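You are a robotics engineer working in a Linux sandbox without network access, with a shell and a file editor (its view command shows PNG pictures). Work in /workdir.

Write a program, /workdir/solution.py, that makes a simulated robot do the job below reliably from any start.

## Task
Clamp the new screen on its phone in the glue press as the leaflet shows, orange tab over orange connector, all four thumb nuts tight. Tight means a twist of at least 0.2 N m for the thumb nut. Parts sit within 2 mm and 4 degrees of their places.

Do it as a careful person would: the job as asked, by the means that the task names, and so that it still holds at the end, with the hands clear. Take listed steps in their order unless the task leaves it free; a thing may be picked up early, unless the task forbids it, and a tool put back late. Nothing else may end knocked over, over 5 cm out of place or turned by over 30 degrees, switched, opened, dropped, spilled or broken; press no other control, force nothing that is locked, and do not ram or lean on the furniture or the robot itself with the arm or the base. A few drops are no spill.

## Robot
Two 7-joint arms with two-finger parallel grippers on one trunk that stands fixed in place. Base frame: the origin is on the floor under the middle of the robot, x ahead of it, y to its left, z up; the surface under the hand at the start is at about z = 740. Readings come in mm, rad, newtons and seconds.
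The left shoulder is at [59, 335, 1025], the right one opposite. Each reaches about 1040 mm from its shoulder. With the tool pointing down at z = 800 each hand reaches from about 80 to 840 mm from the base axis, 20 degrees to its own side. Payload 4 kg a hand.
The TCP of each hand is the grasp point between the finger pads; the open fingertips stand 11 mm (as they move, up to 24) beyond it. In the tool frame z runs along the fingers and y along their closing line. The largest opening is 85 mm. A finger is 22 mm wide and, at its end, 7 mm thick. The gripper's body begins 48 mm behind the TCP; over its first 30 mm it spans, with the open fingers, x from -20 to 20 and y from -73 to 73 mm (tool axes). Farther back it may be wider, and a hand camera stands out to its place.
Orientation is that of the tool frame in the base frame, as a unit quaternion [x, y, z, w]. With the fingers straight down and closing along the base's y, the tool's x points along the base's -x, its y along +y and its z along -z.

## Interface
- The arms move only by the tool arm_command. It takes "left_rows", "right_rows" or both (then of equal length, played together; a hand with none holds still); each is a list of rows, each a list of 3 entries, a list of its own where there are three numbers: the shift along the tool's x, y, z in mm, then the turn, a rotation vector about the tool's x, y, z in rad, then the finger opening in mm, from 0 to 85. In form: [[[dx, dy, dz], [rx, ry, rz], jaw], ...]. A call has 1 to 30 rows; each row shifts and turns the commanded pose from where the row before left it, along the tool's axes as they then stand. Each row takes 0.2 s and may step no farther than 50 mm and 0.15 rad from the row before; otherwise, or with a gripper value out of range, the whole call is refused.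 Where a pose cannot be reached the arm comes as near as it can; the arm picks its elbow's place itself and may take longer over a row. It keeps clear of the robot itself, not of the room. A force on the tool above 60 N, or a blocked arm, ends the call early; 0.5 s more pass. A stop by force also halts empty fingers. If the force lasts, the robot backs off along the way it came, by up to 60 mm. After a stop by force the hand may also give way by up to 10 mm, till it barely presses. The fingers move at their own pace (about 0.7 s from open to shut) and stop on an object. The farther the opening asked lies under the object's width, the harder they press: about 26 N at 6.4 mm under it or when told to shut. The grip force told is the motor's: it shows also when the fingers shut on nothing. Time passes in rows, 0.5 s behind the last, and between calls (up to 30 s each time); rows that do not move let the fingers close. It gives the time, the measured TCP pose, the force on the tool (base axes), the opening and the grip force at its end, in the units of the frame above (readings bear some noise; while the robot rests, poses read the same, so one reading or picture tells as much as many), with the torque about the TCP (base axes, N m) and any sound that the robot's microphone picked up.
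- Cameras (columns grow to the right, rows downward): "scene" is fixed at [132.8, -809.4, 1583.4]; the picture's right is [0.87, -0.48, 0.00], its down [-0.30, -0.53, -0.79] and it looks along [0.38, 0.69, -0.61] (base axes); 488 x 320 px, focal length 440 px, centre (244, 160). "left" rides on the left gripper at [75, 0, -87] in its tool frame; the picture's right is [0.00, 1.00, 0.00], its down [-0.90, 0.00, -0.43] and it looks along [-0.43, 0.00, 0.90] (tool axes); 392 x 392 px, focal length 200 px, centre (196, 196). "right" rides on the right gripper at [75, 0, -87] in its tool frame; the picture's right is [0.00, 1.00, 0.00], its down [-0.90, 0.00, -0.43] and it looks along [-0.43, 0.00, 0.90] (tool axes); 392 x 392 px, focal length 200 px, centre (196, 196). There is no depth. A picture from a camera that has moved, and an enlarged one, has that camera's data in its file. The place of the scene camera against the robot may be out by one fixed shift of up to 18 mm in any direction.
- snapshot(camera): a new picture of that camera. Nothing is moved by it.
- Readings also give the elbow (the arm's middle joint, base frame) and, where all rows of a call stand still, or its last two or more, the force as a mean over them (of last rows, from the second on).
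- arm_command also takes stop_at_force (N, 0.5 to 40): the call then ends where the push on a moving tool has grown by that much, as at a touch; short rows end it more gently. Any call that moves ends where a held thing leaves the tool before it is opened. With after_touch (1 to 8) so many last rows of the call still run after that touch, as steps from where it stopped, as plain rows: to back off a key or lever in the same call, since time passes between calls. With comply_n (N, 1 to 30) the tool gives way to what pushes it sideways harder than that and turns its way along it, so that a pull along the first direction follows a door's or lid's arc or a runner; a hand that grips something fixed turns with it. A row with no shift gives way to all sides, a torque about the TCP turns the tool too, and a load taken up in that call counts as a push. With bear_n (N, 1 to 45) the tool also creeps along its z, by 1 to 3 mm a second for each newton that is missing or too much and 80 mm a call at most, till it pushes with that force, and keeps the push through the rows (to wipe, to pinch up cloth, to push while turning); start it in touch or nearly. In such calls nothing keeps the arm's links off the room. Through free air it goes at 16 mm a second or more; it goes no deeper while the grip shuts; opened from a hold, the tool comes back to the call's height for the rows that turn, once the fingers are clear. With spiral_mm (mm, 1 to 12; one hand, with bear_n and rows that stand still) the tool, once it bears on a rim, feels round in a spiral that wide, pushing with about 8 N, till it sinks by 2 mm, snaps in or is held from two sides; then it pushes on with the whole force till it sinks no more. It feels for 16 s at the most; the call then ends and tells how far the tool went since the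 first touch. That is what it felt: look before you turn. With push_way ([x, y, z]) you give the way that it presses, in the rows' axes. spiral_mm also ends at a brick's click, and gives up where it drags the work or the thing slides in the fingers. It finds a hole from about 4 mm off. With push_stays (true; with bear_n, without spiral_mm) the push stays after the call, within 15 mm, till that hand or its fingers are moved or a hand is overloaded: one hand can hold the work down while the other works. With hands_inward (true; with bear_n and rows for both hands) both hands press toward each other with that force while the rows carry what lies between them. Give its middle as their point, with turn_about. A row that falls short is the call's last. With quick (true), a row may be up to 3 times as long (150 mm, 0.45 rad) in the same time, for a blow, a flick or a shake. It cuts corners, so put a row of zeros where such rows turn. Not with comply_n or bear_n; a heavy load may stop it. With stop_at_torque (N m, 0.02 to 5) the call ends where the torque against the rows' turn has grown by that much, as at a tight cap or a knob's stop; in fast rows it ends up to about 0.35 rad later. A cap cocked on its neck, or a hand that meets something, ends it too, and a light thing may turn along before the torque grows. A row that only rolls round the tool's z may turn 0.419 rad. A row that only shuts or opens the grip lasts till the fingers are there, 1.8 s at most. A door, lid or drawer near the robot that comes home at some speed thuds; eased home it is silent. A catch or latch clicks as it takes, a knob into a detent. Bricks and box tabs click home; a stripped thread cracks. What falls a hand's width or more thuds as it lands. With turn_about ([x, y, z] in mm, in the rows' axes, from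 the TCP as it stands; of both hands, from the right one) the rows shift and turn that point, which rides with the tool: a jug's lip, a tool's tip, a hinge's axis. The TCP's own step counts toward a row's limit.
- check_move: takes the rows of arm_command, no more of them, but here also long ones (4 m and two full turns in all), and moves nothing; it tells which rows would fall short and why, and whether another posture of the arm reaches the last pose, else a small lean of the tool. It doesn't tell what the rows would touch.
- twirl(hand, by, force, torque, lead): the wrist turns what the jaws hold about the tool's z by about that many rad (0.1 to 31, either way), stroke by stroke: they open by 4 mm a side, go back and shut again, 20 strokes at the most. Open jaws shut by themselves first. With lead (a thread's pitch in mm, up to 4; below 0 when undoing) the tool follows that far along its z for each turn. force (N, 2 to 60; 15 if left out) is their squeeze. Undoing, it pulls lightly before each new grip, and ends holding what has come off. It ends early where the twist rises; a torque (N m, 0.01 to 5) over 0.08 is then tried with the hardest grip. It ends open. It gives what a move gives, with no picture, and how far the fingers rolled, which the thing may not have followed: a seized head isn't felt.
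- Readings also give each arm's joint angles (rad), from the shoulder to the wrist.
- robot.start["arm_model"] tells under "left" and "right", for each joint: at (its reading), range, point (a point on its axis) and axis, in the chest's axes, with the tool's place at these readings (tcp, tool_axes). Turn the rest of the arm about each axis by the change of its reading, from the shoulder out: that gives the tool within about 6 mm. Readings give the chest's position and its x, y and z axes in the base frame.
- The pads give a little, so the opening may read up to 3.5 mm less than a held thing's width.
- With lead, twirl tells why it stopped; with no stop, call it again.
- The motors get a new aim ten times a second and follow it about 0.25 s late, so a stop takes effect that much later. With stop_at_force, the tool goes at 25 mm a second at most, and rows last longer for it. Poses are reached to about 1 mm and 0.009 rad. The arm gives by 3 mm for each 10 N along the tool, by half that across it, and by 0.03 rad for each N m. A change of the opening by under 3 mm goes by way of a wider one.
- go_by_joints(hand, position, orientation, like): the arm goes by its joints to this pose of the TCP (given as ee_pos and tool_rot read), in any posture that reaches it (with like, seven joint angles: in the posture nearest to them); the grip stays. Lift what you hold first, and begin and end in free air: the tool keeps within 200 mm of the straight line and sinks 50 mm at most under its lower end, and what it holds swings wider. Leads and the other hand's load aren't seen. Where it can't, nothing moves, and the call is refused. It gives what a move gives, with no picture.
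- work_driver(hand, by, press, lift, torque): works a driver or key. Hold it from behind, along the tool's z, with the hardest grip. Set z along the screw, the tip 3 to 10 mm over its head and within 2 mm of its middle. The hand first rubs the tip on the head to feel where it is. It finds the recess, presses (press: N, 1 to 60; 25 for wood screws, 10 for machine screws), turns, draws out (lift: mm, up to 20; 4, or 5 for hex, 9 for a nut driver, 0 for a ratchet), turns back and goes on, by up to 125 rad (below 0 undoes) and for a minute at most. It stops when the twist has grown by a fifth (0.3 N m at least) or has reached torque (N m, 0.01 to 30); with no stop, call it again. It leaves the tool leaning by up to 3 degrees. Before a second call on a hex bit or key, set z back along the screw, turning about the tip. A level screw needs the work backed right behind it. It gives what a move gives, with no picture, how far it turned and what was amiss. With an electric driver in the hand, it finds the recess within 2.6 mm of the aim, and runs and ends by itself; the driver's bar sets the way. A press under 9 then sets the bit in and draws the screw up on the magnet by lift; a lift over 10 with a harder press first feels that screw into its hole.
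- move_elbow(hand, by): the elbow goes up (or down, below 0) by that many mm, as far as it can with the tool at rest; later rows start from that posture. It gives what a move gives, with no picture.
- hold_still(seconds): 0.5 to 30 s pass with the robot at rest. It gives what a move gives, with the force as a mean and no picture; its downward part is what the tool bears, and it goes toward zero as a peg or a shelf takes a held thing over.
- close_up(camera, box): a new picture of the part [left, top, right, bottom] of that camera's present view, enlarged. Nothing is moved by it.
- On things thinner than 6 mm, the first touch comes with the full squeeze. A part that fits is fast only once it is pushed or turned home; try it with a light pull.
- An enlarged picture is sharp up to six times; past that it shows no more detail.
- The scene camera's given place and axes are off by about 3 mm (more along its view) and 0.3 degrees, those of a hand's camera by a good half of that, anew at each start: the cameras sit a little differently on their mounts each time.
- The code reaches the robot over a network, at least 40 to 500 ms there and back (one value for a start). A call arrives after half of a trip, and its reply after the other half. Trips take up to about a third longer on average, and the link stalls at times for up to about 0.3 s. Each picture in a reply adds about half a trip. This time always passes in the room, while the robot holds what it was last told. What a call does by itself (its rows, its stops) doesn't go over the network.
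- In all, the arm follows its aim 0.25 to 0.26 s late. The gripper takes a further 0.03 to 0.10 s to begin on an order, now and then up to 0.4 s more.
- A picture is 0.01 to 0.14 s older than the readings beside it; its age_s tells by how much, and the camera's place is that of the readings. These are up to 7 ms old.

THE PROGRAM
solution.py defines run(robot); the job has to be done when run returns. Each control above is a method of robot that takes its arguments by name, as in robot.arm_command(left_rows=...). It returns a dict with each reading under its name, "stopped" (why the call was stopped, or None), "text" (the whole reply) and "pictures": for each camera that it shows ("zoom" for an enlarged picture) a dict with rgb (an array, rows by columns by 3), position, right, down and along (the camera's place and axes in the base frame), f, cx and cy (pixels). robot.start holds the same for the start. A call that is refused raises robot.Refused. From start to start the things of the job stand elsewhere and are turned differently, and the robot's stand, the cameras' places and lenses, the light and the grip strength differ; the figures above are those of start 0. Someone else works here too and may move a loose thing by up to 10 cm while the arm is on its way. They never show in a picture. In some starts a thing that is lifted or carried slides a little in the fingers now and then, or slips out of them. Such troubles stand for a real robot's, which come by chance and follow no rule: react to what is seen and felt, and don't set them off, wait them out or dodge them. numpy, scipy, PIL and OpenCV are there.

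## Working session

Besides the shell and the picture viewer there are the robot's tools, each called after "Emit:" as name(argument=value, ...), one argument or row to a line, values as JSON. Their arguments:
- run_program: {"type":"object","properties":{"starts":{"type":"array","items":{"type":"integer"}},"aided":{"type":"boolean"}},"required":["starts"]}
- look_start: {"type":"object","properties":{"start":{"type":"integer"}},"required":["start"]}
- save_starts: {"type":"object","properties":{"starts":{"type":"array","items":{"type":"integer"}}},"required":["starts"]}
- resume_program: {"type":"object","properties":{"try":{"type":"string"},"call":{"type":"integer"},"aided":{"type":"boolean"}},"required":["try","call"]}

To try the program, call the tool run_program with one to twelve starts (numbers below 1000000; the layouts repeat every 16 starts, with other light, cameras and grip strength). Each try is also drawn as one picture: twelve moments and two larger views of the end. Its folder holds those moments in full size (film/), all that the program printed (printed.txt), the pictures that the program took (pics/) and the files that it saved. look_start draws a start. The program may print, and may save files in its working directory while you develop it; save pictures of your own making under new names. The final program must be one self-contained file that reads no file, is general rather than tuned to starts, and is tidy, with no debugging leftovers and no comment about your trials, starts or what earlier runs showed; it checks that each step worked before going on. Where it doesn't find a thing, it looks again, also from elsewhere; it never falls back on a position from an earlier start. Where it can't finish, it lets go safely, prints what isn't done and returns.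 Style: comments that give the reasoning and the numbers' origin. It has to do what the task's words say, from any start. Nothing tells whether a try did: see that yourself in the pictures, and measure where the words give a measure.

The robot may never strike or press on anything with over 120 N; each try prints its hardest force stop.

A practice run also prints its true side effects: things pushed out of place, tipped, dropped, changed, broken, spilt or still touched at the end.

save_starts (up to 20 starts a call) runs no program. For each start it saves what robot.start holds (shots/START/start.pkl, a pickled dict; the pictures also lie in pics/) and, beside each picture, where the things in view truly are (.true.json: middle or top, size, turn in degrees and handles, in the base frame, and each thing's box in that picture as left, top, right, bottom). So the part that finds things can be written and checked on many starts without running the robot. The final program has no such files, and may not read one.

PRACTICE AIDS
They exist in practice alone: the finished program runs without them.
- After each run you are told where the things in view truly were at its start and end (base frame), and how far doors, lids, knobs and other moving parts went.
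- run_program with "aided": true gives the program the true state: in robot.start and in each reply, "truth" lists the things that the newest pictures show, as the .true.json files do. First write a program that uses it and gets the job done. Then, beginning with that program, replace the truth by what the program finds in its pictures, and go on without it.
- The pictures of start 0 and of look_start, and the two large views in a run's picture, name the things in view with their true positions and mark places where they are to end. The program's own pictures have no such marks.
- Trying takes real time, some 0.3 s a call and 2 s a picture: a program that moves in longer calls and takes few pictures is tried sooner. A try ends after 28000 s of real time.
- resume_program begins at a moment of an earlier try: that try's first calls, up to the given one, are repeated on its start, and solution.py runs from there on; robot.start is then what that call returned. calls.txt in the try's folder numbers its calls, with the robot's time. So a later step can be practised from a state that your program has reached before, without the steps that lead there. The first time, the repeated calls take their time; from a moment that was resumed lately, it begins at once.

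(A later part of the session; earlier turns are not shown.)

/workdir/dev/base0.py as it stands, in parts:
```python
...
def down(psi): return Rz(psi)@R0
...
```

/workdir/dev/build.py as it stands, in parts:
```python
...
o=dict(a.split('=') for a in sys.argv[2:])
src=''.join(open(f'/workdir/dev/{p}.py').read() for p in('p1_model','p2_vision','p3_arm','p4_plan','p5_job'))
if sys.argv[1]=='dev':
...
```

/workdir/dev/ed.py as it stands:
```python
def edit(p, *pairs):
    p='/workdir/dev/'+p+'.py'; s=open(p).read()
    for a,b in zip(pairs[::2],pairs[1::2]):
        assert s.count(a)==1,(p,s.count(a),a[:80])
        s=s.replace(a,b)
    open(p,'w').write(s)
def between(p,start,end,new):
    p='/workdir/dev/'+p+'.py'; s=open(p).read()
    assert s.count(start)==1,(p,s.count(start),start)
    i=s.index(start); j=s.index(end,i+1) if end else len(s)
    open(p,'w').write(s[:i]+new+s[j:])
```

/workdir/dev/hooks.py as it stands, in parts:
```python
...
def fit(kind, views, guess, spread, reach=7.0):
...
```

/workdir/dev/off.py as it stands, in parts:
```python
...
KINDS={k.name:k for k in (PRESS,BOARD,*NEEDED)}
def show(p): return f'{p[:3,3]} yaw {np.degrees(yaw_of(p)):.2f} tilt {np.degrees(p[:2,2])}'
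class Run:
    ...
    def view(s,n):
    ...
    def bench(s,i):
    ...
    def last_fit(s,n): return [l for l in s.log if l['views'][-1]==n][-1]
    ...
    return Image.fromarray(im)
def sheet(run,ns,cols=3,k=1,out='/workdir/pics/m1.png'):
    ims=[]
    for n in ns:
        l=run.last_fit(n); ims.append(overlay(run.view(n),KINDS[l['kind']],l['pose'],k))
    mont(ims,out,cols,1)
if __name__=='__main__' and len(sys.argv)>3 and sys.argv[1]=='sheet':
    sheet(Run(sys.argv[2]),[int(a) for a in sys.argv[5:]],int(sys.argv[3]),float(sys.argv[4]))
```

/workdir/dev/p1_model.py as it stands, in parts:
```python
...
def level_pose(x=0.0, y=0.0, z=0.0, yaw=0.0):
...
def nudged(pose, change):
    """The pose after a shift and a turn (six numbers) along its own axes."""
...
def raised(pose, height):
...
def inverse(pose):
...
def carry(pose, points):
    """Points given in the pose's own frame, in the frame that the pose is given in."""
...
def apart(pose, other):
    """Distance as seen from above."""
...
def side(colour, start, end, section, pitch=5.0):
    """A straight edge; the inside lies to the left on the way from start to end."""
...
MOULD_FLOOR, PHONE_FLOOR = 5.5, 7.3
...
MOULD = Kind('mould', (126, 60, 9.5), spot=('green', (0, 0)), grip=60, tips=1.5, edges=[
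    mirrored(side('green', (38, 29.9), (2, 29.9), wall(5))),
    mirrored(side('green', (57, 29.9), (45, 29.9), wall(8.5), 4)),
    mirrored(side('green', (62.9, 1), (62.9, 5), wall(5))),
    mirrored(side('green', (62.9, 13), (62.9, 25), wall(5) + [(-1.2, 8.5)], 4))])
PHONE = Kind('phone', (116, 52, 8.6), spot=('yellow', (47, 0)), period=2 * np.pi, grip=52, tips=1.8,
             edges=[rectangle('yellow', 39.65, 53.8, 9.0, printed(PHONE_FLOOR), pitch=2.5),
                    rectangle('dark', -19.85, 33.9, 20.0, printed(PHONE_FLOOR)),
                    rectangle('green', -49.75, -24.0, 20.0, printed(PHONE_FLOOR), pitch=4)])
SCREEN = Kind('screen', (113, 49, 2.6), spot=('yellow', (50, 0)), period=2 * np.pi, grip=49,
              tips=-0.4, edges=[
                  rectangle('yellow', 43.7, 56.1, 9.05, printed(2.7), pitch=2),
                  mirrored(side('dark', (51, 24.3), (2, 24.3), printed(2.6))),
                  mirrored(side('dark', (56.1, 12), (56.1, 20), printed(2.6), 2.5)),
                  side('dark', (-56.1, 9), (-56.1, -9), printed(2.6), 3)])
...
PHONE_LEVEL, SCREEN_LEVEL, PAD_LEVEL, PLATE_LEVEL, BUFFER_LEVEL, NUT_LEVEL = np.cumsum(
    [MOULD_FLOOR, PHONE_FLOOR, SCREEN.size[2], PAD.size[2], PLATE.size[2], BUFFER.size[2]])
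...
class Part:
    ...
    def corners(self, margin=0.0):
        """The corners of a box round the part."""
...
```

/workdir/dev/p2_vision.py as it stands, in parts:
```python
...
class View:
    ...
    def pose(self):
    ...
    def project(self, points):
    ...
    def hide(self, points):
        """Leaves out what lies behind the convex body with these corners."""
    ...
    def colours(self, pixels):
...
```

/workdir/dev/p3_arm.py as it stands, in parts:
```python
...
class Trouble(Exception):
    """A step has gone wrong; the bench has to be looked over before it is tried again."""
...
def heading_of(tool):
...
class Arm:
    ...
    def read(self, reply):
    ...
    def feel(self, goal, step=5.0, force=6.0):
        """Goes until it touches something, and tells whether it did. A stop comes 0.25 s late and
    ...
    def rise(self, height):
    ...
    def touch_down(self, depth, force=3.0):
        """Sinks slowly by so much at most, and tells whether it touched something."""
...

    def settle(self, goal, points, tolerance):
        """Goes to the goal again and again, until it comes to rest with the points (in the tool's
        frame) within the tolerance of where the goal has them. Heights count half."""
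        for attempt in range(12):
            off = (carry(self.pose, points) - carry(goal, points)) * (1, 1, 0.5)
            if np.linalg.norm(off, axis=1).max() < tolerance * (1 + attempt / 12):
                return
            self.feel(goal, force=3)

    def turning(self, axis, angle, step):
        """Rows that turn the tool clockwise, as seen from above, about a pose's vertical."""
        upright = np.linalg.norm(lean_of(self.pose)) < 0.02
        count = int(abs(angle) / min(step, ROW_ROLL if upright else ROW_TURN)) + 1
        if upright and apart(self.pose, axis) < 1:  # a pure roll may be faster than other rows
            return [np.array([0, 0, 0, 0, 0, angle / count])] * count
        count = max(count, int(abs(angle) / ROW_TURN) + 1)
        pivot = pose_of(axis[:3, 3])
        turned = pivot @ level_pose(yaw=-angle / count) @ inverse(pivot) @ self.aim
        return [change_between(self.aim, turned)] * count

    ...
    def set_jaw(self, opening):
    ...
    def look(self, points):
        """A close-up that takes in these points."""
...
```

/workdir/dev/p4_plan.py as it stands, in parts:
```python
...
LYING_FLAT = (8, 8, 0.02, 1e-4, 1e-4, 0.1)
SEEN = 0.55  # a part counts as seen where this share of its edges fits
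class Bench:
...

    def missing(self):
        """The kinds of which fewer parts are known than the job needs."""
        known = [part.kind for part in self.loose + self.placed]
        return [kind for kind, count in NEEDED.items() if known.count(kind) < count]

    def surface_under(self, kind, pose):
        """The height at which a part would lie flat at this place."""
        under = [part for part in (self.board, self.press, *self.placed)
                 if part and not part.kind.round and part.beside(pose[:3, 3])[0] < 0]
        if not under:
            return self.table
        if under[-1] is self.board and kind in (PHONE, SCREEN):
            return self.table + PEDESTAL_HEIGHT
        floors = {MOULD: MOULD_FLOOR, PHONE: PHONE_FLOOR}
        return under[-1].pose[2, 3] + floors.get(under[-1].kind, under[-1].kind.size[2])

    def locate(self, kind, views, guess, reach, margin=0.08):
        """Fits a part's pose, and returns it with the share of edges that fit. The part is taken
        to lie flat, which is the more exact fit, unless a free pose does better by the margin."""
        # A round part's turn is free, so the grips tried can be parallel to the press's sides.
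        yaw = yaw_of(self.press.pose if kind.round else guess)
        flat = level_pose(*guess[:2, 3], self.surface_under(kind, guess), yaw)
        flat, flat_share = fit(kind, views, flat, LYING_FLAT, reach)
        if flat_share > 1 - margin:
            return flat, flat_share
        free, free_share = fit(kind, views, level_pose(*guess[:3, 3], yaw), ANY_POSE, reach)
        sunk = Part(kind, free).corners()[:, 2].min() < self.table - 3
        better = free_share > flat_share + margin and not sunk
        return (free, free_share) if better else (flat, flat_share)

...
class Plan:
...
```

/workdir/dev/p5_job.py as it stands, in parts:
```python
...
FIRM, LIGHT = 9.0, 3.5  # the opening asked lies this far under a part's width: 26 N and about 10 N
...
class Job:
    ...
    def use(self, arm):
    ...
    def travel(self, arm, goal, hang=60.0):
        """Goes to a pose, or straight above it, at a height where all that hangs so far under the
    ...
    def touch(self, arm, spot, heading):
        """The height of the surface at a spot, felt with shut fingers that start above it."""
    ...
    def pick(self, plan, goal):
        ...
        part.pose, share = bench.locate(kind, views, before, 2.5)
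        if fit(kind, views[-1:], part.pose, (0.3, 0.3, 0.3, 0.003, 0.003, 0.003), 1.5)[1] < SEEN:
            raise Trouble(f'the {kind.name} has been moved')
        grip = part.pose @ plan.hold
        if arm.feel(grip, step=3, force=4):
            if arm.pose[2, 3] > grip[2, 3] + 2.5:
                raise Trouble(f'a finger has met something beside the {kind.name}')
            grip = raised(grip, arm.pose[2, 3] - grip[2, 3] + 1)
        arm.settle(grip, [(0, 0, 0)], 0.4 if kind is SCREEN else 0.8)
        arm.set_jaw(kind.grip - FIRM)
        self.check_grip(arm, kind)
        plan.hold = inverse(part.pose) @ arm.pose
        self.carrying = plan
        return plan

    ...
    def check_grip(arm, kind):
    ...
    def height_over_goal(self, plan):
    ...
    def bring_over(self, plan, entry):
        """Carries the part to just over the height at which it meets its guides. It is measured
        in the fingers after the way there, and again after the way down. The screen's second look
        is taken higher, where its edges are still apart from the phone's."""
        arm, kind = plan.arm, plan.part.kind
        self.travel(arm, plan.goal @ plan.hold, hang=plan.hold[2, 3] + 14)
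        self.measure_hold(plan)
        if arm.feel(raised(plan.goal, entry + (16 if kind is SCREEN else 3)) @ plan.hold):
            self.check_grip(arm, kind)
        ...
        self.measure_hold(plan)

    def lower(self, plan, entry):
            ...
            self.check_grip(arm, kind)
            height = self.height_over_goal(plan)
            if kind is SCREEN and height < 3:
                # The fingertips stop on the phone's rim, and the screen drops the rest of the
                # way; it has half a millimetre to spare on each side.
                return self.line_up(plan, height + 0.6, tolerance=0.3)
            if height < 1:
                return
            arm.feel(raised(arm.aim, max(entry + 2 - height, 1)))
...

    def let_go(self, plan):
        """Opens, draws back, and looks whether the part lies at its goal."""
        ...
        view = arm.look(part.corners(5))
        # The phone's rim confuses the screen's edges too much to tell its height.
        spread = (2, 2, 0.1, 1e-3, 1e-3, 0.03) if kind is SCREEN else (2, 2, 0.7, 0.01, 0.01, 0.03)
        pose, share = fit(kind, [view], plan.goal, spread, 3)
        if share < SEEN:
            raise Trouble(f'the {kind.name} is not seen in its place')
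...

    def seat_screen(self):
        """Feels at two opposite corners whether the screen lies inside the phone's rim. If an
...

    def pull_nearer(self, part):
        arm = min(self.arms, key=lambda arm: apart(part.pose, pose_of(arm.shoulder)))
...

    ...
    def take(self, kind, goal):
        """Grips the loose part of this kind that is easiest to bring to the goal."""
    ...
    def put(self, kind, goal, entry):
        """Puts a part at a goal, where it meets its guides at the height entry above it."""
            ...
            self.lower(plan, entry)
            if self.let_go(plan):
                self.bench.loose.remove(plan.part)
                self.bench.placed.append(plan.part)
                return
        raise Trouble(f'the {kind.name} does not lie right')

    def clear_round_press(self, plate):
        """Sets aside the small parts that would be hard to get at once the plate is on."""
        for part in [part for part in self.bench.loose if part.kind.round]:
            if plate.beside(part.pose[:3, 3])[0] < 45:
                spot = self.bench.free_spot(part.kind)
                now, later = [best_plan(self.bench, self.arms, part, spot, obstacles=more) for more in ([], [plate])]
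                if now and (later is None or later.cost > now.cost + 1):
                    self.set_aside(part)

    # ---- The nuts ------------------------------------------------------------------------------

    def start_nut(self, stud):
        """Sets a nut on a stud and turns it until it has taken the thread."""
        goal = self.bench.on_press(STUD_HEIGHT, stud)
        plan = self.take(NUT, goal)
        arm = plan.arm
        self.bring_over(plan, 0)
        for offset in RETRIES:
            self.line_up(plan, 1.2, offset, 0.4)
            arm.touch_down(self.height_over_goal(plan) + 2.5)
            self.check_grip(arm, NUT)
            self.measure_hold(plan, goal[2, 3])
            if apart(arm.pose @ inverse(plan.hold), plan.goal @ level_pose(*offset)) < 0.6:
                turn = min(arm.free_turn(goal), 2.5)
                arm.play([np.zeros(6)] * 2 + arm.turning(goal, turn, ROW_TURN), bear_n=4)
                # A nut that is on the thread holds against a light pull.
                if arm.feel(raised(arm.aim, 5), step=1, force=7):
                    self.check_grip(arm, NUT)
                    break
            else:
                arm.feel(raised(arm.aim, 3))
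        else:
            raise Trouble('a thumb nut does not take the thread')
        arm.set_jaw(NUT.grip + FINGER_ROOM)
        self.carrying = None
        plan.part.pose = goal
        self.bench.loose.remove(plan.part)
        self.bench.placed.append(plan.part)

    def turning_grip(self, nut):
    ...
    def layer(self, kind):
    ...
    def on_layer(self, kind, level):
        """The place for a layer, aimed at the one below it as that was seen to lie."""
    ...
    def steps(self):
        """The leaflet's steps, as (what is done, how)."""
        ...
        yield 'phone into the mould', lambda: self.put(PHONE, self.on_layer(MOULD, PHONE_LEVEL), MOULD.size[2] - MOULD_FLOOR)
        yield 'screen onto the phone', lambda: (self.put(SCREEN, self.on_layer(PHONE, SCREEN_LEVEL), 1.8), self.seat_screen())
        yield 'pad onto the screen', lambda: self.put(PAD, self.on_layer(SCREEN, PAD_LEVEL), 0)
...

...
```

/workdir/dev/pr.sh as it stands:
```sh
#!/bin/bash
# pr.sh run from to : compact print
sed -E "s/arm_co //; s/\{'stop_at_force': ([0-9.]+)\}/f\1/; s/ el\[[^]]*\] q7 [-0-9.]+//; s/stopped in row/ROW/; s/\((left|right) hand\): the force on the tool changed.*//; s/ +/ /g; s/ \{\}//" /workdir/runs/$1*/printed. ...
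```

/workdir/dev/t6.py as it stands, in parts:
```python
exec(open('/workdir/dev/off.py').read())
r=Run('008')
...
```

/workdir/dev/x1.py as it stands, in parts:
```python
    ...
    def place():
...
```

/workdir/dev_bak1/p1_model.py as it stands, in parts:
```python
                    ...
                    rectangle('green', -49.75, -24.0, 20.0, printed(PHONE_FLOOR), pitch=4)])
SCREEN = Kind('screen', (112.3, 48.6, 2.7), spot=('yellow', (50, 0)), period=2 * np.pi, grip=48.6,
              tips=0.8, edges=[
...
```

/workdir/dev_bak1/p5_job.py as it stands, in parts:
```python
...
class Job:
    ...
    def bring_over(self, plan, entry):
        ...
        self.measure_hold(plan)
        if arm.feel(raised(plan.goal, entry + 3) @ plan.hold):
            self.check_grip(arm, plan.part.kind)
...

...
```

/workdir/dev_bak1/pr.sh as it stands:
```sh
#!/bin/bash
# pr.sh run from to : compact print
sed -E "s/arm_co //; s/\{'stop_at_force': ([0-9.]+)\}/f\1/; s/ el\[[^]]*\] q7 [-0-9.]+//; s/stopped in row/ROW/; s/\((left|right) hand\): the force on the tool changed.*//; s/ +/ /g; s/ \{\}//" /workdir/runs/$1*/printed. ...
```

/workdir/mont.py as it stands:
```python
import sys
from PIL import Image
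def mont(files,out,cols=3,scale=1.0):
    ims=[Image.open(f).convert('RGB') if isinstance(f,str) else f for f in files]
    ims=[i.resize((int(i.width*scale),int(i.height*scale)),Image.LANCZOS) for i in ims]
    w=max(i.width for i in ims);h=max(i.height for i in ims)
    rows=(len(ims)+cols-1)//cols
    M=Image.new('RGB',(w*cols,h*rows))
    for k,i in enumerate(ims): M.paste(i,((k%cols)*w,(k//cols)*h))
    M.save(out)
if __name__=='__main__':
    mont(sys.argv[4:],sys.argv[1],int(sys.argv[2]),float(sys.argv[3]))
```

```bash
cd /workdir; bash dev/pr.sh 011 1 110 150 | sed -n '1,/TROUBLE/p'
```

```text
== 3 screen onto the phone call 116 t 0 real 0 cpu 1
 plan screen [549.7 316.33] left cost -0.77 lean 0 hold [-0. 0. 20.67] rolls 1.59 1.93
 #117 t181.7 l n2 p[675.6 101.7 861.3] w58.8 g0.1 F[ 0.3 0.7 -1.2] T[ 0.02 -0.03 -0.02] 
 #118 t183.7 l n6 p[550.2 317.9 861.4] w58.8 g0.1 F[-0.1 -0.1 1.2] T[-0.08 0.02 0.02] 
 fit screen v[119] [549.96 315.77 752.42] yaw -90.35 tilt [ 0. -0.] share 1.00 moved [0.56 0.26 0. ]
 plan screen [549.96 315.77] left cost -0.80 lean 0 hold [-0. 0. 20.67] rolls 1.59 1.93
 #120 t188.3 l n17 f6.0 p[550. 315.2 778.5] w58.8 g0.0 F[ 0.1 -0.2 -0.3] T[ 0.03 0. -0.02] 
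 fit screen v[119, 121] [549.93 315.58 752.41] yaw -90.37 tilt [0. 0.] share 0.99 moved [ 0.19 -0.03 -0. ]
 fit screen v[121] [549.88 315.38 752.27] yaw -90.35 tilt [-0.05 -0.01] share 1.00 moved [ 0.2 -0.05 -0.14]
 #122 t190.4 l n3 f4 p[550.3 315.4 771.9] w58.8 g0.1 F[-0.1 0.2 0.2] T[0.02 0.02 0.02] 
 #123 t191.3 l n1 f3 p[550.4 315.4 773.3] w58.8 g0.1 F[ 0.3 -0.2 -0.6] T[0. 0.02 0. ] 
 #124 t192.2 l n1 f3 p[550.4 315.4 773.1] w58.8 g0.1 F[-0.4 -0.4 0.7] T[-0.01 -0.03 -0.02] 
 #125 t193.1 l n1 f3 p[550.4 315.4 773.1] w58.8 g0.1 F[ 0.2 -0.6 0.6] T[-0.03 0. 0.03] 
 #126 t193.9 l n1 f3 p[549.9 314.5 773.1] w58.8 g0.1 F[ 0.1 -0.2 -0.2] T[-0.01 -0.03 -0.01] 
 #127 t194.8 l n1 f3 p[550.4 315.3 773.2] w58.8 g0.0 F[-0.2 0.3 0.5] T[-0.01 -0.01 -0.01] 
 #128 t195.9 l n1 p[550.3 315.4 773.2] w49.2 g22.0 F[ 0.2 -0.7 -0.8] T[-0.01 0.02 0.01] 
 #129 t197.1 l n2 p[550.3 315.9 835.3] w49.2 g21.3 F[-1. 0.9 -0.9] T[ 0.01 -0.02 0. ] 
 #130 t199.0 l n6 p[674.7 100.1 833.8] w49.2 g21.6 F[0.7 0.1 0.5] T[-0.01 0.01 0.01] 
 fit screen v[131] [674.34 99.87 813.69] yaw -90.22 tilt [-0.29 -0.09] share 0.94 moved [ 0.2 0.2 -0.02]
 #132 t201.6 l n7 f6.0 p[674.9 101.1 802.8] w49.2 g21.7 F[ 0.3 0. -0.5] T[0.01 0. 0.02] 
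 fit screen v[133] [674.5 101.11 781.78] yaw -90.18 tilt [-0.15 0.33] share 0.88 moved [ 0.02 -0.03 0.08]
 #134 t203.5 l n3 f6.0 p[675.2 101.2 788.8] w49.2 g21.8 F[ 0.2 -0.8 -0.3] T[0.02 0.06 0.01] 
 #135 t204.3 l n1 f3 p[675. 101. 788.6] w49.2 g21.1 F[0.3 0.1 0.9] T[0.02 0.01 0.04] 
 #136 t205.2 l n1 f3 p[675. 101. 788.8] w49.2 g21.6 F[-0.5 -0.6 -0.2] T[ 0.02 0. -0.01] 
 #137 t206.1 l n1 f3 p[674.3 99.9 788.8] w49.2 g21.5 F[-0.6 -0.9 0.1] T[ 0. -0.01 0. ] 
 #138 t207.0 l n1 f3 p[674.4 99.9 788.7] w49.2 g21.8 F[-0.1 -0.5 -1.4] T[0.02 0.01 0.01] 
 #139 t207.9 l n1 f3 p[674.9 101. 788.4] w49.2 g21.8 F[-0.3 -0.2 0.2] T[0.03 0.03 0.01] 
 #140 t209.5 l n4 f3.0 p[675.4 100.7 787.3] w49.2 g21.8 F[-0.4 0.5 0.2] T[ 0.02 0.03 -0.02] ROW 4 
 #141 t210.4 l n1 f6.0 p[676.6 100.8 787.3] w49.2 g21.6 F[-0.2 0. 0.3] T[ 0.03 0.01 -0.03] 
 #142 t211.3 l n1 f3 p[676.6 100.8 787.8] w49.2 g21.6 F[ 0.5 1.4 -1. ] T[ 0.02 -0.02 0.03] 
 #143 t212.1 l n1 f3 p[676.6 100.6 787.4] w49.2 g21.9 F[-0.2 0.1 0.6] T[0.01 0.03 0.01] 
 #144 t213.0 l n1 f3 p[676.6 100.7 787.8] w49.2 g21.6 F[-1.4 0. -0.1] T[-0.04 0. 0.02] 
 #145 t213.9 l n1 f3 p[676.6 100.7 787.7] w49.2 g21.7 F[ 1.1 0. -0.7] T[-0.03 0.04 0.02] 
 #146 t214.8 l n1 f3 p[676. 99.5 787.4] w49.2 g21.7 F[ 0.6 0.1 -0.4] T[-0.03 0. 0.02] 
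 #147 t215.7 l n1 f3 p[676.2 99.6 787.5] w49.2 g21.5 F[ 0.3 -0.7 0. ] T[-0.03 0.02 0.01] 
 #148 t216.7 l n1 f3 p[676. 99.9 788.6] w49.2 g21.5 F[-0.2 -0.5 -0.7] T[ 0.01 0.03 -0.01] 
 #149 t217.6 l n1 f3 p[676. 99.9 788.3] w49.2 g21.2 F[-0.4 0. 0.7] T[ 0.02 -0.01 -0.01] 
 #150 t218.5 l n1 f3 p[676. 99.9 788.4] w49.2 g21.3 F[-0.3 -0.7 -0.9] T[-0.01 0.02 -0.02] 
 #151 t219.3 l n1 f3 p[676.5 101. 788.2] w49.2 g21.0 F[0.2 0.2 0.1] T[-0.01 0. 0.01] 
 #152 t220.2 l n1 f3 p[676.3 100.8 787.8] w49.2 g21.7 F[-0.1 -0.2 -0.8] T[ 0.01 0.02 -0.06] 
 #153 t221.3 l n1 p[676.3 100.9 787.9] w57.3 g0.0 F[ 0.6 -0.4 -0.7] T[-0.01 0.01 -0.04] 
 #154 t222.3 l n1 p[675.5 100.2 798.9] w57.3 g0.1 F[ 0.4 0.6 -0.6] T[ 0. 0.03 -0.01] 
 fit screen v[155] [675.92 100.03 764.58] yaw -89.22 tilt [-0. -0.01] share 0.81 moved [0.44 1.15 0.07]
 #156 t224.1 l n1 p[675.6 100.2 798.9] w0.0 g20.8 F[-0.7 -0.3 0.1] T[ 0. -0.01 -0.02] 
 #157 t226.6 l n9 f6.0 p[685.9 59.9 795.4] w0.0 g21.1 F[ 0.1 -0.6 -0.6] T[ 0. -0.01 -0.02] 
 #158 t228.7 l n21 f3.0 p[685.8 60.1 792.3] w0.0 g20.8 F[-0.1 -0.5 0.5] T[0.02 0.02 0.01] ROW 7 
 #159 t229.7 l n1 p[685.7 59.9 797.8] w0.0 g20.8 F[-0.4 -0.2 -1. ] T[0.04 0. 0.01] 
 #160 t233.8 l n17 f6.0 p[663.4 140.5 795.8] w0.0 g21.0 F[0. 0.5 0.7] T[-0.01 0. 0.02] 
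 #161 t236.0 l n21 f3.0 p[663.3 139.8 791.9] w0.0 g20.9 F[-0.1 0.3 1.5] T[-0.01 0.02 0.01] ROW 8 
 #162 t237.0 l n1 p[663.3 139.7 797.2] w0.0 g20.8 F[0.5 0. 0.2] T[0.01 0. 0.01] 
HEIGHTS [1.12 0.72]
 #163 t239.5 l n9 f6.0 p[674. 99.8 795.9] w0.0 g20.6 F[ 0.5 0.1 -0.6] T[0.02 0.01 0.03] 
 #164 t241.6 l n21 f3.0 p[674.4 99.8 792.3] w0.0 g20.9 F[-0.8 0. 1.1] T[-0.01 -0.01 -0.01] ROW 7 
 #165 t247.8 l n27 {'bear_n': 4} p[676. 100.1 791.8] w0.0 g15.6 F[ 1.4 -0.6 3.5] T[-0.04 -0.03 -0.01] 
 #166 t248.8 l n1 p[674.4 100.2 794.8] w0.0 g21.1 F[ 0. -0.8 0.1] T[ 0. -0.01 0. ] 
 #167 t251.2 l n9 f6.0 p[686.4 60.5 795.7] w0.0 g21.2 F[-0.3 -0.1 -0.2] T[ 0.03 -0.02 0. ] 
 #168 t253.3 l n21 f3.0 p[687. 61.2 792.4] w0.0 g21.0 F[ 0.7 -0.1 0.5] T[-0.03 -0.03 0.01] ROW 7 
 #169 t254.3 l n1 p[686.5 61.3 797. ] w0.0 g21.0 F[ 0.4 0.1 -0.5] T[ 0. 0. -0.01] 
 #170 t258.4 l n17 f6.0 p[663.8 141. 795.1] w0.0 g21.1 F[-0.4 0.4 -0.3] T[0.01 0.01 0.03] 
 #171 t260.6 l n21 f3.0 p[663.8 140.8 791.7] w0.0 g21.2 F[-0.7 -0.2 0.3] T[ 0.01 0.01 -0.03] ROW 8 
 #172 t261.6 l n1 p[663.8 140.9 796.2] w0.0 g21.2 F[ 0.4 0.1 -0.1] T[-0.01 0. -0.01] 
HEIGHTS [1.23 0.53]
 #173 t264.1 l n9 f6.0 p[674.4 100. 795.8] w0.0 g20.8 F[-0.6 0.6 0. ] T[-0.03 -0.01 0.03] 
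 #174 t266.4 l n21 f3.0 p[674.8 100.1 792. ] w0.0 g20.9 F[-0.8 -0.1 0.9] T[-0.04 -0.01 -0.01] ROW 8 
 #175 t272.6 l n27 {'bear_n': 4} p[675.7 99.5 791.8] w0.0 g16.6 F[1. 0.7 3.1] T[-0.04 -0.02 -0.01] 
 #176 t273.5 l n1 p[674.6 100.2 794.7] w0.0 g20.8 F[-0.4 -1.1 0.3] T[ 0.02 0. -0.02] 
 #177 t276.0 l n9 f6.0 p[686.2 61.2 795.4] w0.0 g20.7 F[ 0.7 0.1 -0.7] T[-0.01 0.02 0. ] 
 #178 t278.0 l n21 f3.0 p[686.9 60.6 792.2] w0.0 g21.8 F[-0.7 0.2 1.1] T[-0.01 0. -0.01] ROW 7 
 #179 t279.1 l n1 p[686.6 60.5 797.2] w0.0 g20.3 F[-0.4 -0.4 -0.7] T[-0.01 0. 0.01] 
 #180 t283.1 l n17 f6.0 p[663.5 140.8 795.7] w0.0 g21.1 F[ 0. 0. -0.8] T[-0.01 0.02 -0.03] 
 #181 t285.4 l n21 f3.0 p[663.9 140.7 791.7] w0.0 g21.2 F[-0.2 0.8 -0.2] T[-0.01 -0.02 0.01] ROW 8 
 #182 t286.5 l n1 p[664.1 140.4 796.5] w0.0 g20.6 F[ 0.3 0.3 -0.2] T[-0.02 0.01 0.01] 
HEIGHTS [0.99 0.49]
 #183 t288.9 l n9 f6.0 p[674.9 99.9 795. ] w0.0 g20.9 F[-0.7 -1. 0.6] T[0.03 0.04 0.05] 
 #184 t291.1 l n21 f3.0 p[675.5 100.6 792.1] w0.0 g21.4 F[-1. 1.1 0.2] T[-0.01 0. -0.01] ROW 7 
 #185 t297.3 l n27 {'bear_n': 4} p[676. 99.7 791.9] w0.0 g15.7 F[ 0.4 -0.8 2.9] T[-0.02 -0.03 0. ] 
 #186 t298.2 l n1 p[674.9 100.2 795. ] w0.0 g21.1 F[ 0.3 -0.7 -0.2] T[-0.01 -0.02 0.01] 
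 #187 t300.8 l n9 f6.0 p[686.9 60.8 795.8] w0.0 g20.7 F[ 0.2 0.5 -0.3] T[ 0.02 0. -0.02] 
 #188 t302.9 l n21 f3.0 p[687. 61. 792.4] w0.0 g21.3 F[-0.9 0.3 0.7] T[ 0. 0.02 -0.04] ROW 7 
 #189 t303.9 l n1 p[687. 60.9 797.5] w0.0 g21.4 F[-0.3 0.1 -0.5] T[ 0.02 0.03 -0.01] 
 #190 t308.0 l n17 f6.0 p[663.3 140.5 795.5] w0.0 g20.8 F[-0.3 0.3 0.1] T[ 0.05 -0.03 -0.02] 
 #191 t310.1 l n21 f3.0 p[663.4 140.1 791.7] w0.0 g20.9 F[-0.1 -0.1 0.3] T[0. 0.02 0.01] ROW 7 
 #192 t311.1 l n1 p[663. 140.4 796.6] w0.0 g20.6 F[ 0.5 0.7 -0.7] T[0. 0.01 0. ] 
HEIGHTS [1.17 0.49]
 #193 t313.6 l n9 f6.0 p[675.5 100.4 795.8] w0.0 g20.9 F[ 0.5 -0.6 0.5] T[-0.03 -0.01 -0.01] 
 #194 t315.9 l n21 f3.0 p[675.9 100. 791.9] w0.0 g21.1 F[-0.1 -0.1 1.1] T[ 0.02 -0.01 0.03] ROW 8 
 #195 t322.1 l n27 {'bear_n': 4} p[676.6 99.2 791.8] w0.0 g16.0 F[ 0.3 -1.2 3.2] T[ 0.02 -0.03 0. ] 
 #196 t323.0 l n1 p[674.8 100.5 795.1] w0.0 g20.6 F[ 0.1 0. -1.1] T[ 0.01 0. -0.03] 
 TROUBLE the screen does not drop into the phone call 196
```

```bash
cd /workdir; cat > dev/t7.py <<'E'
exec(open('/workdir/dev/off.py').read().split("if __name__")[0])
import matplotlib; matplotlib.use('Agg'); import matplotlib.pyplot as plt
r=Run('009'); r10=Run('010')
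fig,ax=plt.subplots(4,4,figsize=(13,8))
for row,(rr,n) in enumerate(((r,87),(r,116),(r,121),(r10,162))):
    v=rr.view(n); l=rr.last_fit(n); pose=l['pose']; k=KINDS[l['kind']]
    z=8.6 if k is PHONE else 2.6
    print(n,k.name,show(pose),carry(inverse(pose),v.pose[:3,3]))
    L,W=k.size[0]/2,k.size[1]/2
    d=np.arange(-5,2.5,.05)
    for col,(nm,pts) in enumerate((('+x',[[(L+a,y,z) for y in np.linspace(11,18,20)] for a in d]),('-x',[[(-L-a,y,z) for y in np.linspace(-18,18,20)] for a in d]),('+y',[[(x,W+a,z) for x in np.linspace(15,40,20)] for a in d]),('-y',[[(x,-W-a,z) for x in np.linspace(15,40,20)] for a in d]))):
        c=v.colours(v.project(carry(pose,np.array(pts)))).mean(1)
        for i,cc in enumerate('rgb'): ax[row,col].plot(d+(L if col<2 else W),c[:,i],cc)
        ax[row,col].set_title(f'{n} {nm}',fontsize=8); ax[row,col].grid()
plt.tight_layout(); plt.savefig('/workdir/pics/m1.png',dpi=85)
E
python3 dev/t7.py
```

```text
Traceback (most recent call last):
  File "/workdir/dev/t7.py", line 2, in <module>
    import matplotlib; matplotlib.use('Agg'); import matplotlib.pyplot as plt
    ^^^^^^^^^^^^^^^^^
ModuleNotFoundError: No module named 'matplotlib'
```

```bash
cd /workdir; cat > dev/t7.py <<'E'
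exec(open('/workdir/dev/off.py').read().split("if __name__")[0])
r=Run('009'); r10=Run('010')
im=np.full((4*190,4*310,3),255,np.uint8)
for row,(rr,n) in enumerate(((r,87),(r,116),(r,121),(r10,162))):
    v=rr.view(n); l=rr.last_fit(n); pose=l['pose']; k=KINDS[l['kind']]
    z=8.6 if k is PHONE else 2.6
    print(n,k.name,show(pose),carry(inverse(pose),v.pose[:3,3]))
    L,W=k.size[0]/2,k.size[1]/2
    d=np.arange(-5,2.5,.025)
    for col,(nm,pts) in enumerate((('+x',[[(L+a,y,z) for y in np.linspace(11,18,20)] for a in d]),('-x',[[(-L-a,y,z) for y in np.linspace(-18,18,20)] for a in d]),('+y',[[(x,W+a,z) for x in np.linspace(15,40,20)] for a in d]),('-y',[[(x,-W-a,z) for x in np.linspace(15,40,20)] for a in d]))):
        c=v.colours(v.project(carry(pose,np.array(pts)))).mean(1)
        sub=im[row*190:row*190+185,col*310:col*310+300]
        sub[:35]=np.clip(c*200,0,255)[None]
        for g in range(0,300,40): cv2.line(sub,(g,35),(g,185),(0,0,0) if g==200 else (210,210,210))
        for i in range(3): cv2.polylines(sub,[np.c_[np.arange(300),184-np.clip(c[:,i]*110,0,148)].astype(np.int32)],False,[int(255*(j==i)*(.7 if i==1 else 1)) for j in range(3)])
        cv2.putText(sub,f'{n} {nm}',(3,50),0,.4,(0,0,0))
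Image.fromarray(im).save('/workdir/pics/m1.png')
E
python3 dev/t7.py
```

```text
87 phone [639.99 315.19 752.22] yaw -90.36 tilt [-0.02 -0.04] [ 74.82   1.6  119.65]
116 phone [674.78 100.47 757.12] yaw -90.16 tilt [-0.05 -0.22] [ 72.66   0.55 125.88]
121 screen [550.03 315.44 752.39] yaw -90.39 tilt [-0.05 -0.01] [ 75.55   0.09 113.74]
162 screen [549.91 315.46 752.44] yaw -90.35 tilt [-0.02 -0.06] [ 74.49   0.48 112.94]
```

View /workdir/pics/m1.png

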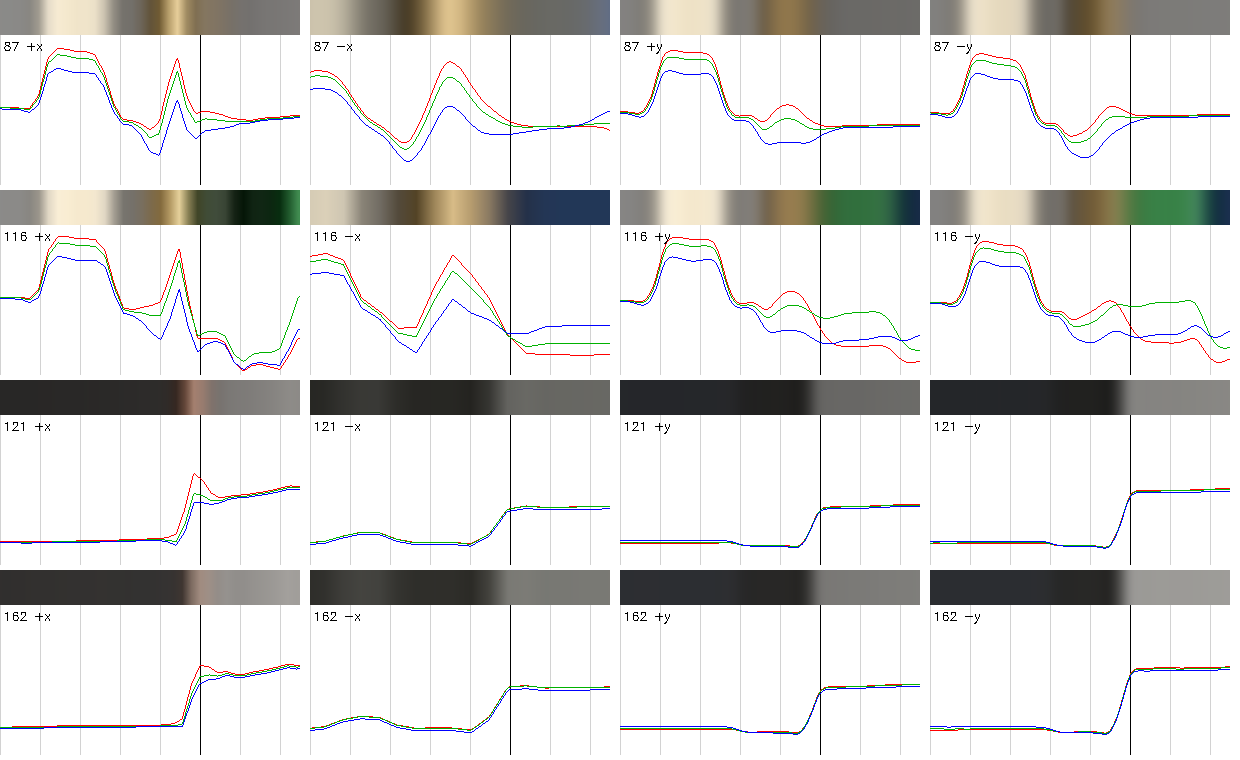

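```bash
cd /workdir; python3 - <<'E'
import sys; sys.path.insert(0,'dev')
from ed import *
edit('p1_model',"(113, 49, 2.6)","(112.6, 48.6, 2.6)","grip=49,","grip=48.6,")
between('p3_arm',"    def settle","    def turning",'''    def settle(self, goal, points, tolerance):
        """Goes to the goal again and again, until it comes to rest with the points (in the tool's
        frame) within the tolerance of where the goal has them; heights count less. The joints
        stop in steps, so each time the tool leans a hair differently, which brings other steps."""
        for attempt in range(24):
            off = (carry(self.pose, points) - carry(goal, points)) * (1, 1, 0.4)
            if np.linalg.norm(off, axis=1).max() < tolerance * (1 + attempt / 24):
                return
            lean = 0.003 * np.array([np.cos(2.4 * attempt), np.sin(2.4 * attempt), 0])
            self.feel(nudged(goal, (0, 0, 0, *lean)), force=3)

''')
edit('p4_plan',"floors = {MOULD: MOULD_FLOOR, PHONE: PHONE_FLOOR}\n        return under[-1].pose[2, 3] + floors.get(under[-1].kind, under[-1].kind.size[2])",
"below = under[-1]  # what is not yet in the phone lies on its rim\n        return below.pose[2, 3] + (MOULD_FLOOR if below.kind is MOULD else below.kind.size[2])",
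"        if flat_share > 1 - margin:\n","        # The phone's rim confuses the screen's edges too much to tell its height.\n        on_phone = kind is SCREEN and self.placed and apart(flat, self.press.pose) < 6\n        if flat_share > 1 - margin or on_phone:\n")
edit('p5_job',"""        arm.settle(grip, [(0, 0, 0)], 0.4 if kind is SCREEN else 0.8)
""","""        arm.settle(grip, [(0, 0, 0)], 0.5 if kind is SCREEN else 0.8)
        if kind is SCREEN:  # fingers that shut at full pace ride up over so thin an edge
            arm.set_jaw(kind.grip + 2)
            arm.set_jaw(kind.grip - LIGHT)
""","""            height = self.height_over_goal(plan)
            if kind is SCREEN and height < 3:
                # The fingertips stop on the phone's rim, and the screen drops the rest of the
                # way; it has half a millimetre to spare on each side.
                return self.line_up(plan, height + 0.6, tolerance=0.3)
            if height < 1:
""","""            height = self.height_over_goal(plan)
            if height < 1:
""")
between('p5_job',"    def seat_screen","    def pull_nearer","")
edit('p5_job',"""            if self.let_go(plan):
                self.bench.loose.remove(plan.part)
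                self.bench.placed.append(plan.part)
                return
        raise Trouble(f'the {kind.name} does not lie right')
""","""            if self.let_go(plan):
                return self.bench.place(plan.part)
        raise Trouble(f'the {kind.name} does not lie right')

    def put_screen(self):
        \"\"\"The fingertips stop on the phone's rim, so the screen drops the last 2 mm. It has half
        a millimetre to spare on each side; if it stays on the rim, it is taken and set anew.\"\"\"
        for _ in range(4):
            plan = self.take(SCREEN, self.on_layer(PHONE, SCREEN_LEVEL))
            self.look_at_phone(plan)
            plan.goal = self.on_layer(PHONE, SCREEN_LEVEL)
            self.bring_over(plan, 14)  # there its edges are still seen apart from the phone's
            plan.arm.feel(raised(plan.goal, 4) @ plan.hold)
            plan.arm.touch_down(8)
            self.check_grip(plan.arm, SCREEN)
            self.line_up(plan, self.height_over_goal(plan) + 0.4, tolerance=0.22)
            if self.let_go(plan) and self.seated(plan):
                plan.part.pose = plan.goal
                return self.bench.place(plan.part)
        raise Trouble('the screen does not drop into the phone')

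    def look_at_phone(self, plan):
        \"\"\"The phone has some play in the mould, and may have shifted since it was last seen.\"\"\"
        arm, phone = plan.arm, self.layer(PHONE)
        beside = level_pose(-70 * np.sign(plan.hold[0, 0])) @ plan.hold
        self.travel(arm, plan.goal @ beside, hang=plan.hold[2, 3] + 14)
        view = arm.look(phone.corners())
        view.hide(Part(SCREEN, view.tool @ inverse(plan.hold)).corners(3))
        pose, share = fit(PHONE, [view], phone.pose, LYING_FLAT, 3)
        # This look is from farther off than the first, so it counts only if it differs clearly.
        if share > SEEN and abs(Part(PHONE, pose).corners() - phone.corners()).max() > 0.35:
            phone.pose = pose

    def seated(self, plan):
        \"\"\"Feels at two opposite corners whether an edge of the screen rides on the phone's rim,
        which is 1.3 mm high.\"\"\"
        arm, top = plan.arm, raised(plan.goal, SCREEN.size[2])
        arm.set_jaw(0)
        for corner in ((36, 12, 0), (-36, -12, 0)):
            height = self.touch(arm, carry(top, corner), heading_of(plan.goal @ plan.hold))
            arm.rise(5)
            print('HEIGHT', height - top[2, 3])
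            if height > top[2, 3] + 0.65:
                return False
        return True
""","""        plan.part.pose = goal
        self.bench.loose.remove(plan.part)
        self.bench.placed.append(plan.part)
""","""        plan.part.pose = goal
        self.bench.place(plan.part)
""","lambda: (self.put(SCREEN, self.on_layer(PHONE, SCREEN_LEVEL), 1.8), self.seat_screen())","self.put_screen",
"""        in the fingers after the way there, and again after the way down. The screen's second look
        is taken higher, where its edges are still apart from the phone's.\"\"\"""","""        in the fingers after the way there, and again after the way down.\"\"\"""",
"entry + (16 if kind is SCREEN else 3)","entry + 3")
edit('p4_plan',"    def missing(self):","""    def place(self, part):
        self.loose.remove(part)
        self.placed.append(part)

    def missing(self):""")
E
cat > dev/x2.py <<'E'
_lu = Job.line_up
_once = [1]
def line_up(self, plan, height, offset=(0, 0), tolerance=0.5):
    if tolerance == 0.22 and _once:
        _once.pop()
        plan = Plan(0, plan.arm, plan.part, plan.hold, plan.goal @ level_pose(0.0, 0.8, 0, 0.006))
    _lu(self, plan, height, offset, tolerance)
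Job.line_up = line_up
E
python3 dev/build.py dev v=1 resume=009:3 extra=dev/x2.py until=11
```

```text
resume /workdir/runs/009_start0 call 116
1703 lines
```

Emit:
resume_program(
  try="009_start0",
  call=116,
)

```text
start 0: the program ran to its end; ended at 1018 s after 635 calls; force stops 0; side effects: none; picture: runs/012_start0/film.png
truly, at the start (base frame, mm): phone mould middle [782.0, 179.0, 748.0], turned -89.0 degrees; open phone middle [640.0, 315.0, 757.0], turned -90.0 degrees; replacement screen middle [550.0, 316.0, 754.0], turned -90.0 degrees; pressure pad middle [549.0, 129.0, 744.0], turned 171.0 degrees; press plate middle [683.0, -119.0, 756.0], turned -100.0 degrees; rubber buffer middle [592.0, -8.0, 745.0], turned -31.0 degrees; rubber buffer middle [546.0, 4.0, 745.0], turned 49.0 degrees; rubber buffer middle [646.0, -223.0, 745.0], turned 11.0 degrees; rubber buffer middle [541.0, 57.0, 745.0], turned 112.0 degrees; thumb nut middle [477.0, 202.0, 747.0], turned 96.0 degrees; thumb nut middle [641.0, 201.0, 747.0], turned -168.0 degrees; thumb nut middle [487.0, -241.0, 747.0], turned 176.0 degrees; thumb nut middle [671.0, -5.0, 747.0], turned -110.0 degrees; screen parts board middle [640.0, 315.0, 746.0], turned -90.0 degrees
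truly, at the end (base frame, mm): phone mould middle [675.0, 100.0, 757.0], turned -90.0 degrees; open phone middle [675.0, 100.0, 762.0], turned -90.0 degrees; replacement screen middle [675.0, 100.0, 766.0], turned -90.0 degrees; pressure pad middle [675.0, 99.0, 772.0], turned 90.0 degrees; press plate middle [676.0, 101.0, 793.0], turned -90.0 degrees; rubber buffer middle [628.0, 145.0, 790.0], turned -19.0 degrees; rubber buffer middle [721.0, 144.0, 790.0], turned 52.0 degrees; thumb nut middle [520.0, -70.0, 747.0], turned 27.0 degrees; thumb nut middle [722.0, 144.0, 807.0], turned -122.0 degrees; thumb nut middle [539.0, -150.0, 747.0], turned 112.0 degrees; screen parts board middle [640.0, 315.0, 746.0], turned -90.0 degrees; loan phone middle [728.0, -425.0, 814.0], turned -90.0 degrees
'stop_at_force': 3} p[721.6 143.8 827.1] w25.8 g25.7 F[ 0.2 -0.2  0.3] T[0.01 0.   0.01] el[ 425.  221. 1212.] q7 -0.672  
    #739 t998.4 arm_co l n4 {'stop_at_force': 3.0} p[721.7 143.8 825.2] w25.8 g25.5 F[ 0.1  0.1 -1. ] T[-0.04 -0.01  0.  ] el[ 425.  221. 1212.] q7 -0.67 stopped in row 4 (left hand): the force on the tool changed by as much as was asked; the commanded pose now li 
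   fit thumb nut v[740] [722.7  144.22 800.81] yaw -140.64 tilt [-0.33  0.1 ] share 0.91 moved [-1.21  0.39 -0.01]
    #741 t999.7 arm_co l n1 {'stop_at_force': 6.0} p[721.8 144.  828.6] w25.8 g25.8 F[0.5 0.  0.1] T[-0.02 -0.03 -0.03] el[ 425.  223. 1213.] q7 -0.672  
    #742 t1000.6 arm_co l n1 {'stop_at_force': 6.0} p[721.  143.7 825.9] w25.8 g26.2 F[ 1.5 -1.5 -1.1] T[-0.05 -0.05 -0.01] el[ 424.  222. 1207.] q7 -0.672  
    #743 t1001.5 arm_co l n1 {'stop_at_force': 3} p[720.9 143.7 826. ] w25.8 g25.0 F[ 2.8 -1.8 -1.3] T[ 0.   -0.03  0.01] el[ 425.  222. 1207.] q7 -0.672  
    #744 t1003.0 arm_co l n4 {'stop_at_force': 3.0} p[720.9 143.6 825.2] w25.8 g25.3 F[-0.1 -0.8  0.9] T[-0.05 -0.02  0.02] el[ 426.  223. 1205.] q7 -0.674 stopped in row 4 (left hand): the force on the tool changed by as much as was asked; the commanded pose now li 
   fit thumb nut v[745] [722.16 144.25 800.8 ] yaw -140.60 tilt [-0.23 -0.3 ] share 0.94 moved [-0.16  0.04 -0.01]
    #746 t1008.4 arm_co l n20 {'bear_n': 4} p[722.2 144.5 824. ] w25.8 g25.4 F[ 2.2 -0.5  3.6] T[ 0.02 -0.1   0.04] el[ 440.  267. 1198.] q7 1.681  
    #747 t1010.6 arm_co l n6 {'stop_at_force': 7} p[722.1 144.5 824. ] w25.8 g25.3 F[ 4.  -0.1  0.1] T[ 0.   -0.01 -0.02] el[ 438.  268. 1201.] q7 1.682 stopped in row 6 (left hand): the force on the tool changed by as much as was asked; the commanded pose now li 
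    #748 t1011.8 arm_co l n1 {} p[720.1 144.  824.5] w35.4 g0.1 F[-0.7 -1.1 -0.2] T[-0.02 -0.01  0.01] el[ 438.  266. 1201.] q7 1.681  
   -> thumb nut [-44.   46.5  49.1] [721.6  144.21 800.81] yaw -90.16 tilt [-0. -0.]
    #749 t1012.9 arm_co l n1 {} p[720.1 144.  824.6] w43.5 g0.1 F[ 0.1 -0.3 -0.4] T[ 0.03 -0.01  0.01] el[ 438.  266. 1201.] q7 1.681  
    #750 t1013.9 arm_co l n2 {} p[719.5 144.2 874.5] w43.5 g0.1 F[ 0.1 -0.2 -0.3] T[-0.02  0.    0.  ] el[ 427.  262. 1212.] q7 1.696  
    #751 t1017.5 arm_co l n10 {} p[ 390.9  371.  1000.7] w43.5 g0.0 F[-0.6 -1.3 -0.1] T[-0.02  0.01 -0.01] el[ 107.  359. 1439.] q7 1.759  
The screen is clamped on its phone, with all four thumb nuts tight.
END call 751 t 1018 real 1008
```

```bash
cd /workdir; grep -n "==\|TROUBLE\|HEIGHT\| -> " runs/012*/printed.txt | cut -c1-150
```

```text
1:== 3 screen onto the phone call 116 t 0 real 0 cpu 1
42:HEIGHT 0.12987414264568997
46:HEIGHT 0.2298741426457127
47:   -> screen [ 0.35 -0.46 12.8 ] [674.52  99.98 764.51] yaw -90.42 tilt [0. 0.]
48:== 4 pad onto the screen call 156 t 231 real 112 cpu 3
74:   -> pressure pad [ 0.7  -0.33 15.21] [674.65  99.64 766.92] yaw 89.53 tilt [-0.02 -0.3 ]
75:== 5 make room round the press call 177 t 258 real 140 cpu 4
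80:   -> pressure pad [ 0.7  -0.33 15.21] [674.65  99.64 766.92] yaw 89.53 tilt [-0.02 -0.3 ]
81:== 6 plate onto the studs call 177 t 258 real 142 cpu 6
95:  TROUBLE the press plate is not in the fingers call 185
112:== 6 plate onto the studs call 197 t 294 real 176 cpu 10
143:   -> press plate [-0.61  1.16 24.51] [676.15 100.94 776.23] yaw 89.97 tilt [ 0.25 -0.56]
144:== 7 buffer onto a stud call 222 t 333 real 218 cpu 12
177:   -> rubber buffer [-43.69  46.35  32.52] [721.46 143.89 784.23] yaw -150.69 tilt [-0.01 -0.03]
178:== 8 buffer onto a stud call 248 t 371 real 252 cpu 14
205:   -> rubber buffer [44.3  47.25 32.43] [722.11  55.91 784.14] yaw -82.49 tilt [-0.01 -0.03]
206:== 9 buffer onto a stud call 269 t 399 real 282 cpu 16
251:   -> rubber buffer [-44.11 -46.69  32.28] [628.42 144.58 783.99] yaw -78.07 tilt [0.01 0.03]
252:== 10 buffer onto a stud call 309 t 448 real 328 cpu 17
292:   -> rubber buffer [ 44.46 -46.45  32.27] [628.4   56.01 783.98] yaw -70.79 tilt [ 0.05 -0.03]
293:== 11 nut onto a stud call 344 t 494 real 376 cpu 19
406:  TROUBLE a thumb nut does not take the thread call 450
422:== 11 nut onto a stud call 466 t 641 real 549 cpu 24
545:  TROUBLE a thumb nut does not take the thread call 580
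561:== 11 nut onto a stud call 596 t 808 real 754 cpu 30
669:  TROUBLE a thumb nut does not take the thread call 696
685:== 11 nut onto a stud call 712 t 960 real 940 cpu 36
728:   -> thumb nut [-44.   46.5  49.1] [721.6  144.21 800.81] yaw -90.16 tilt [-0. -0.]
```

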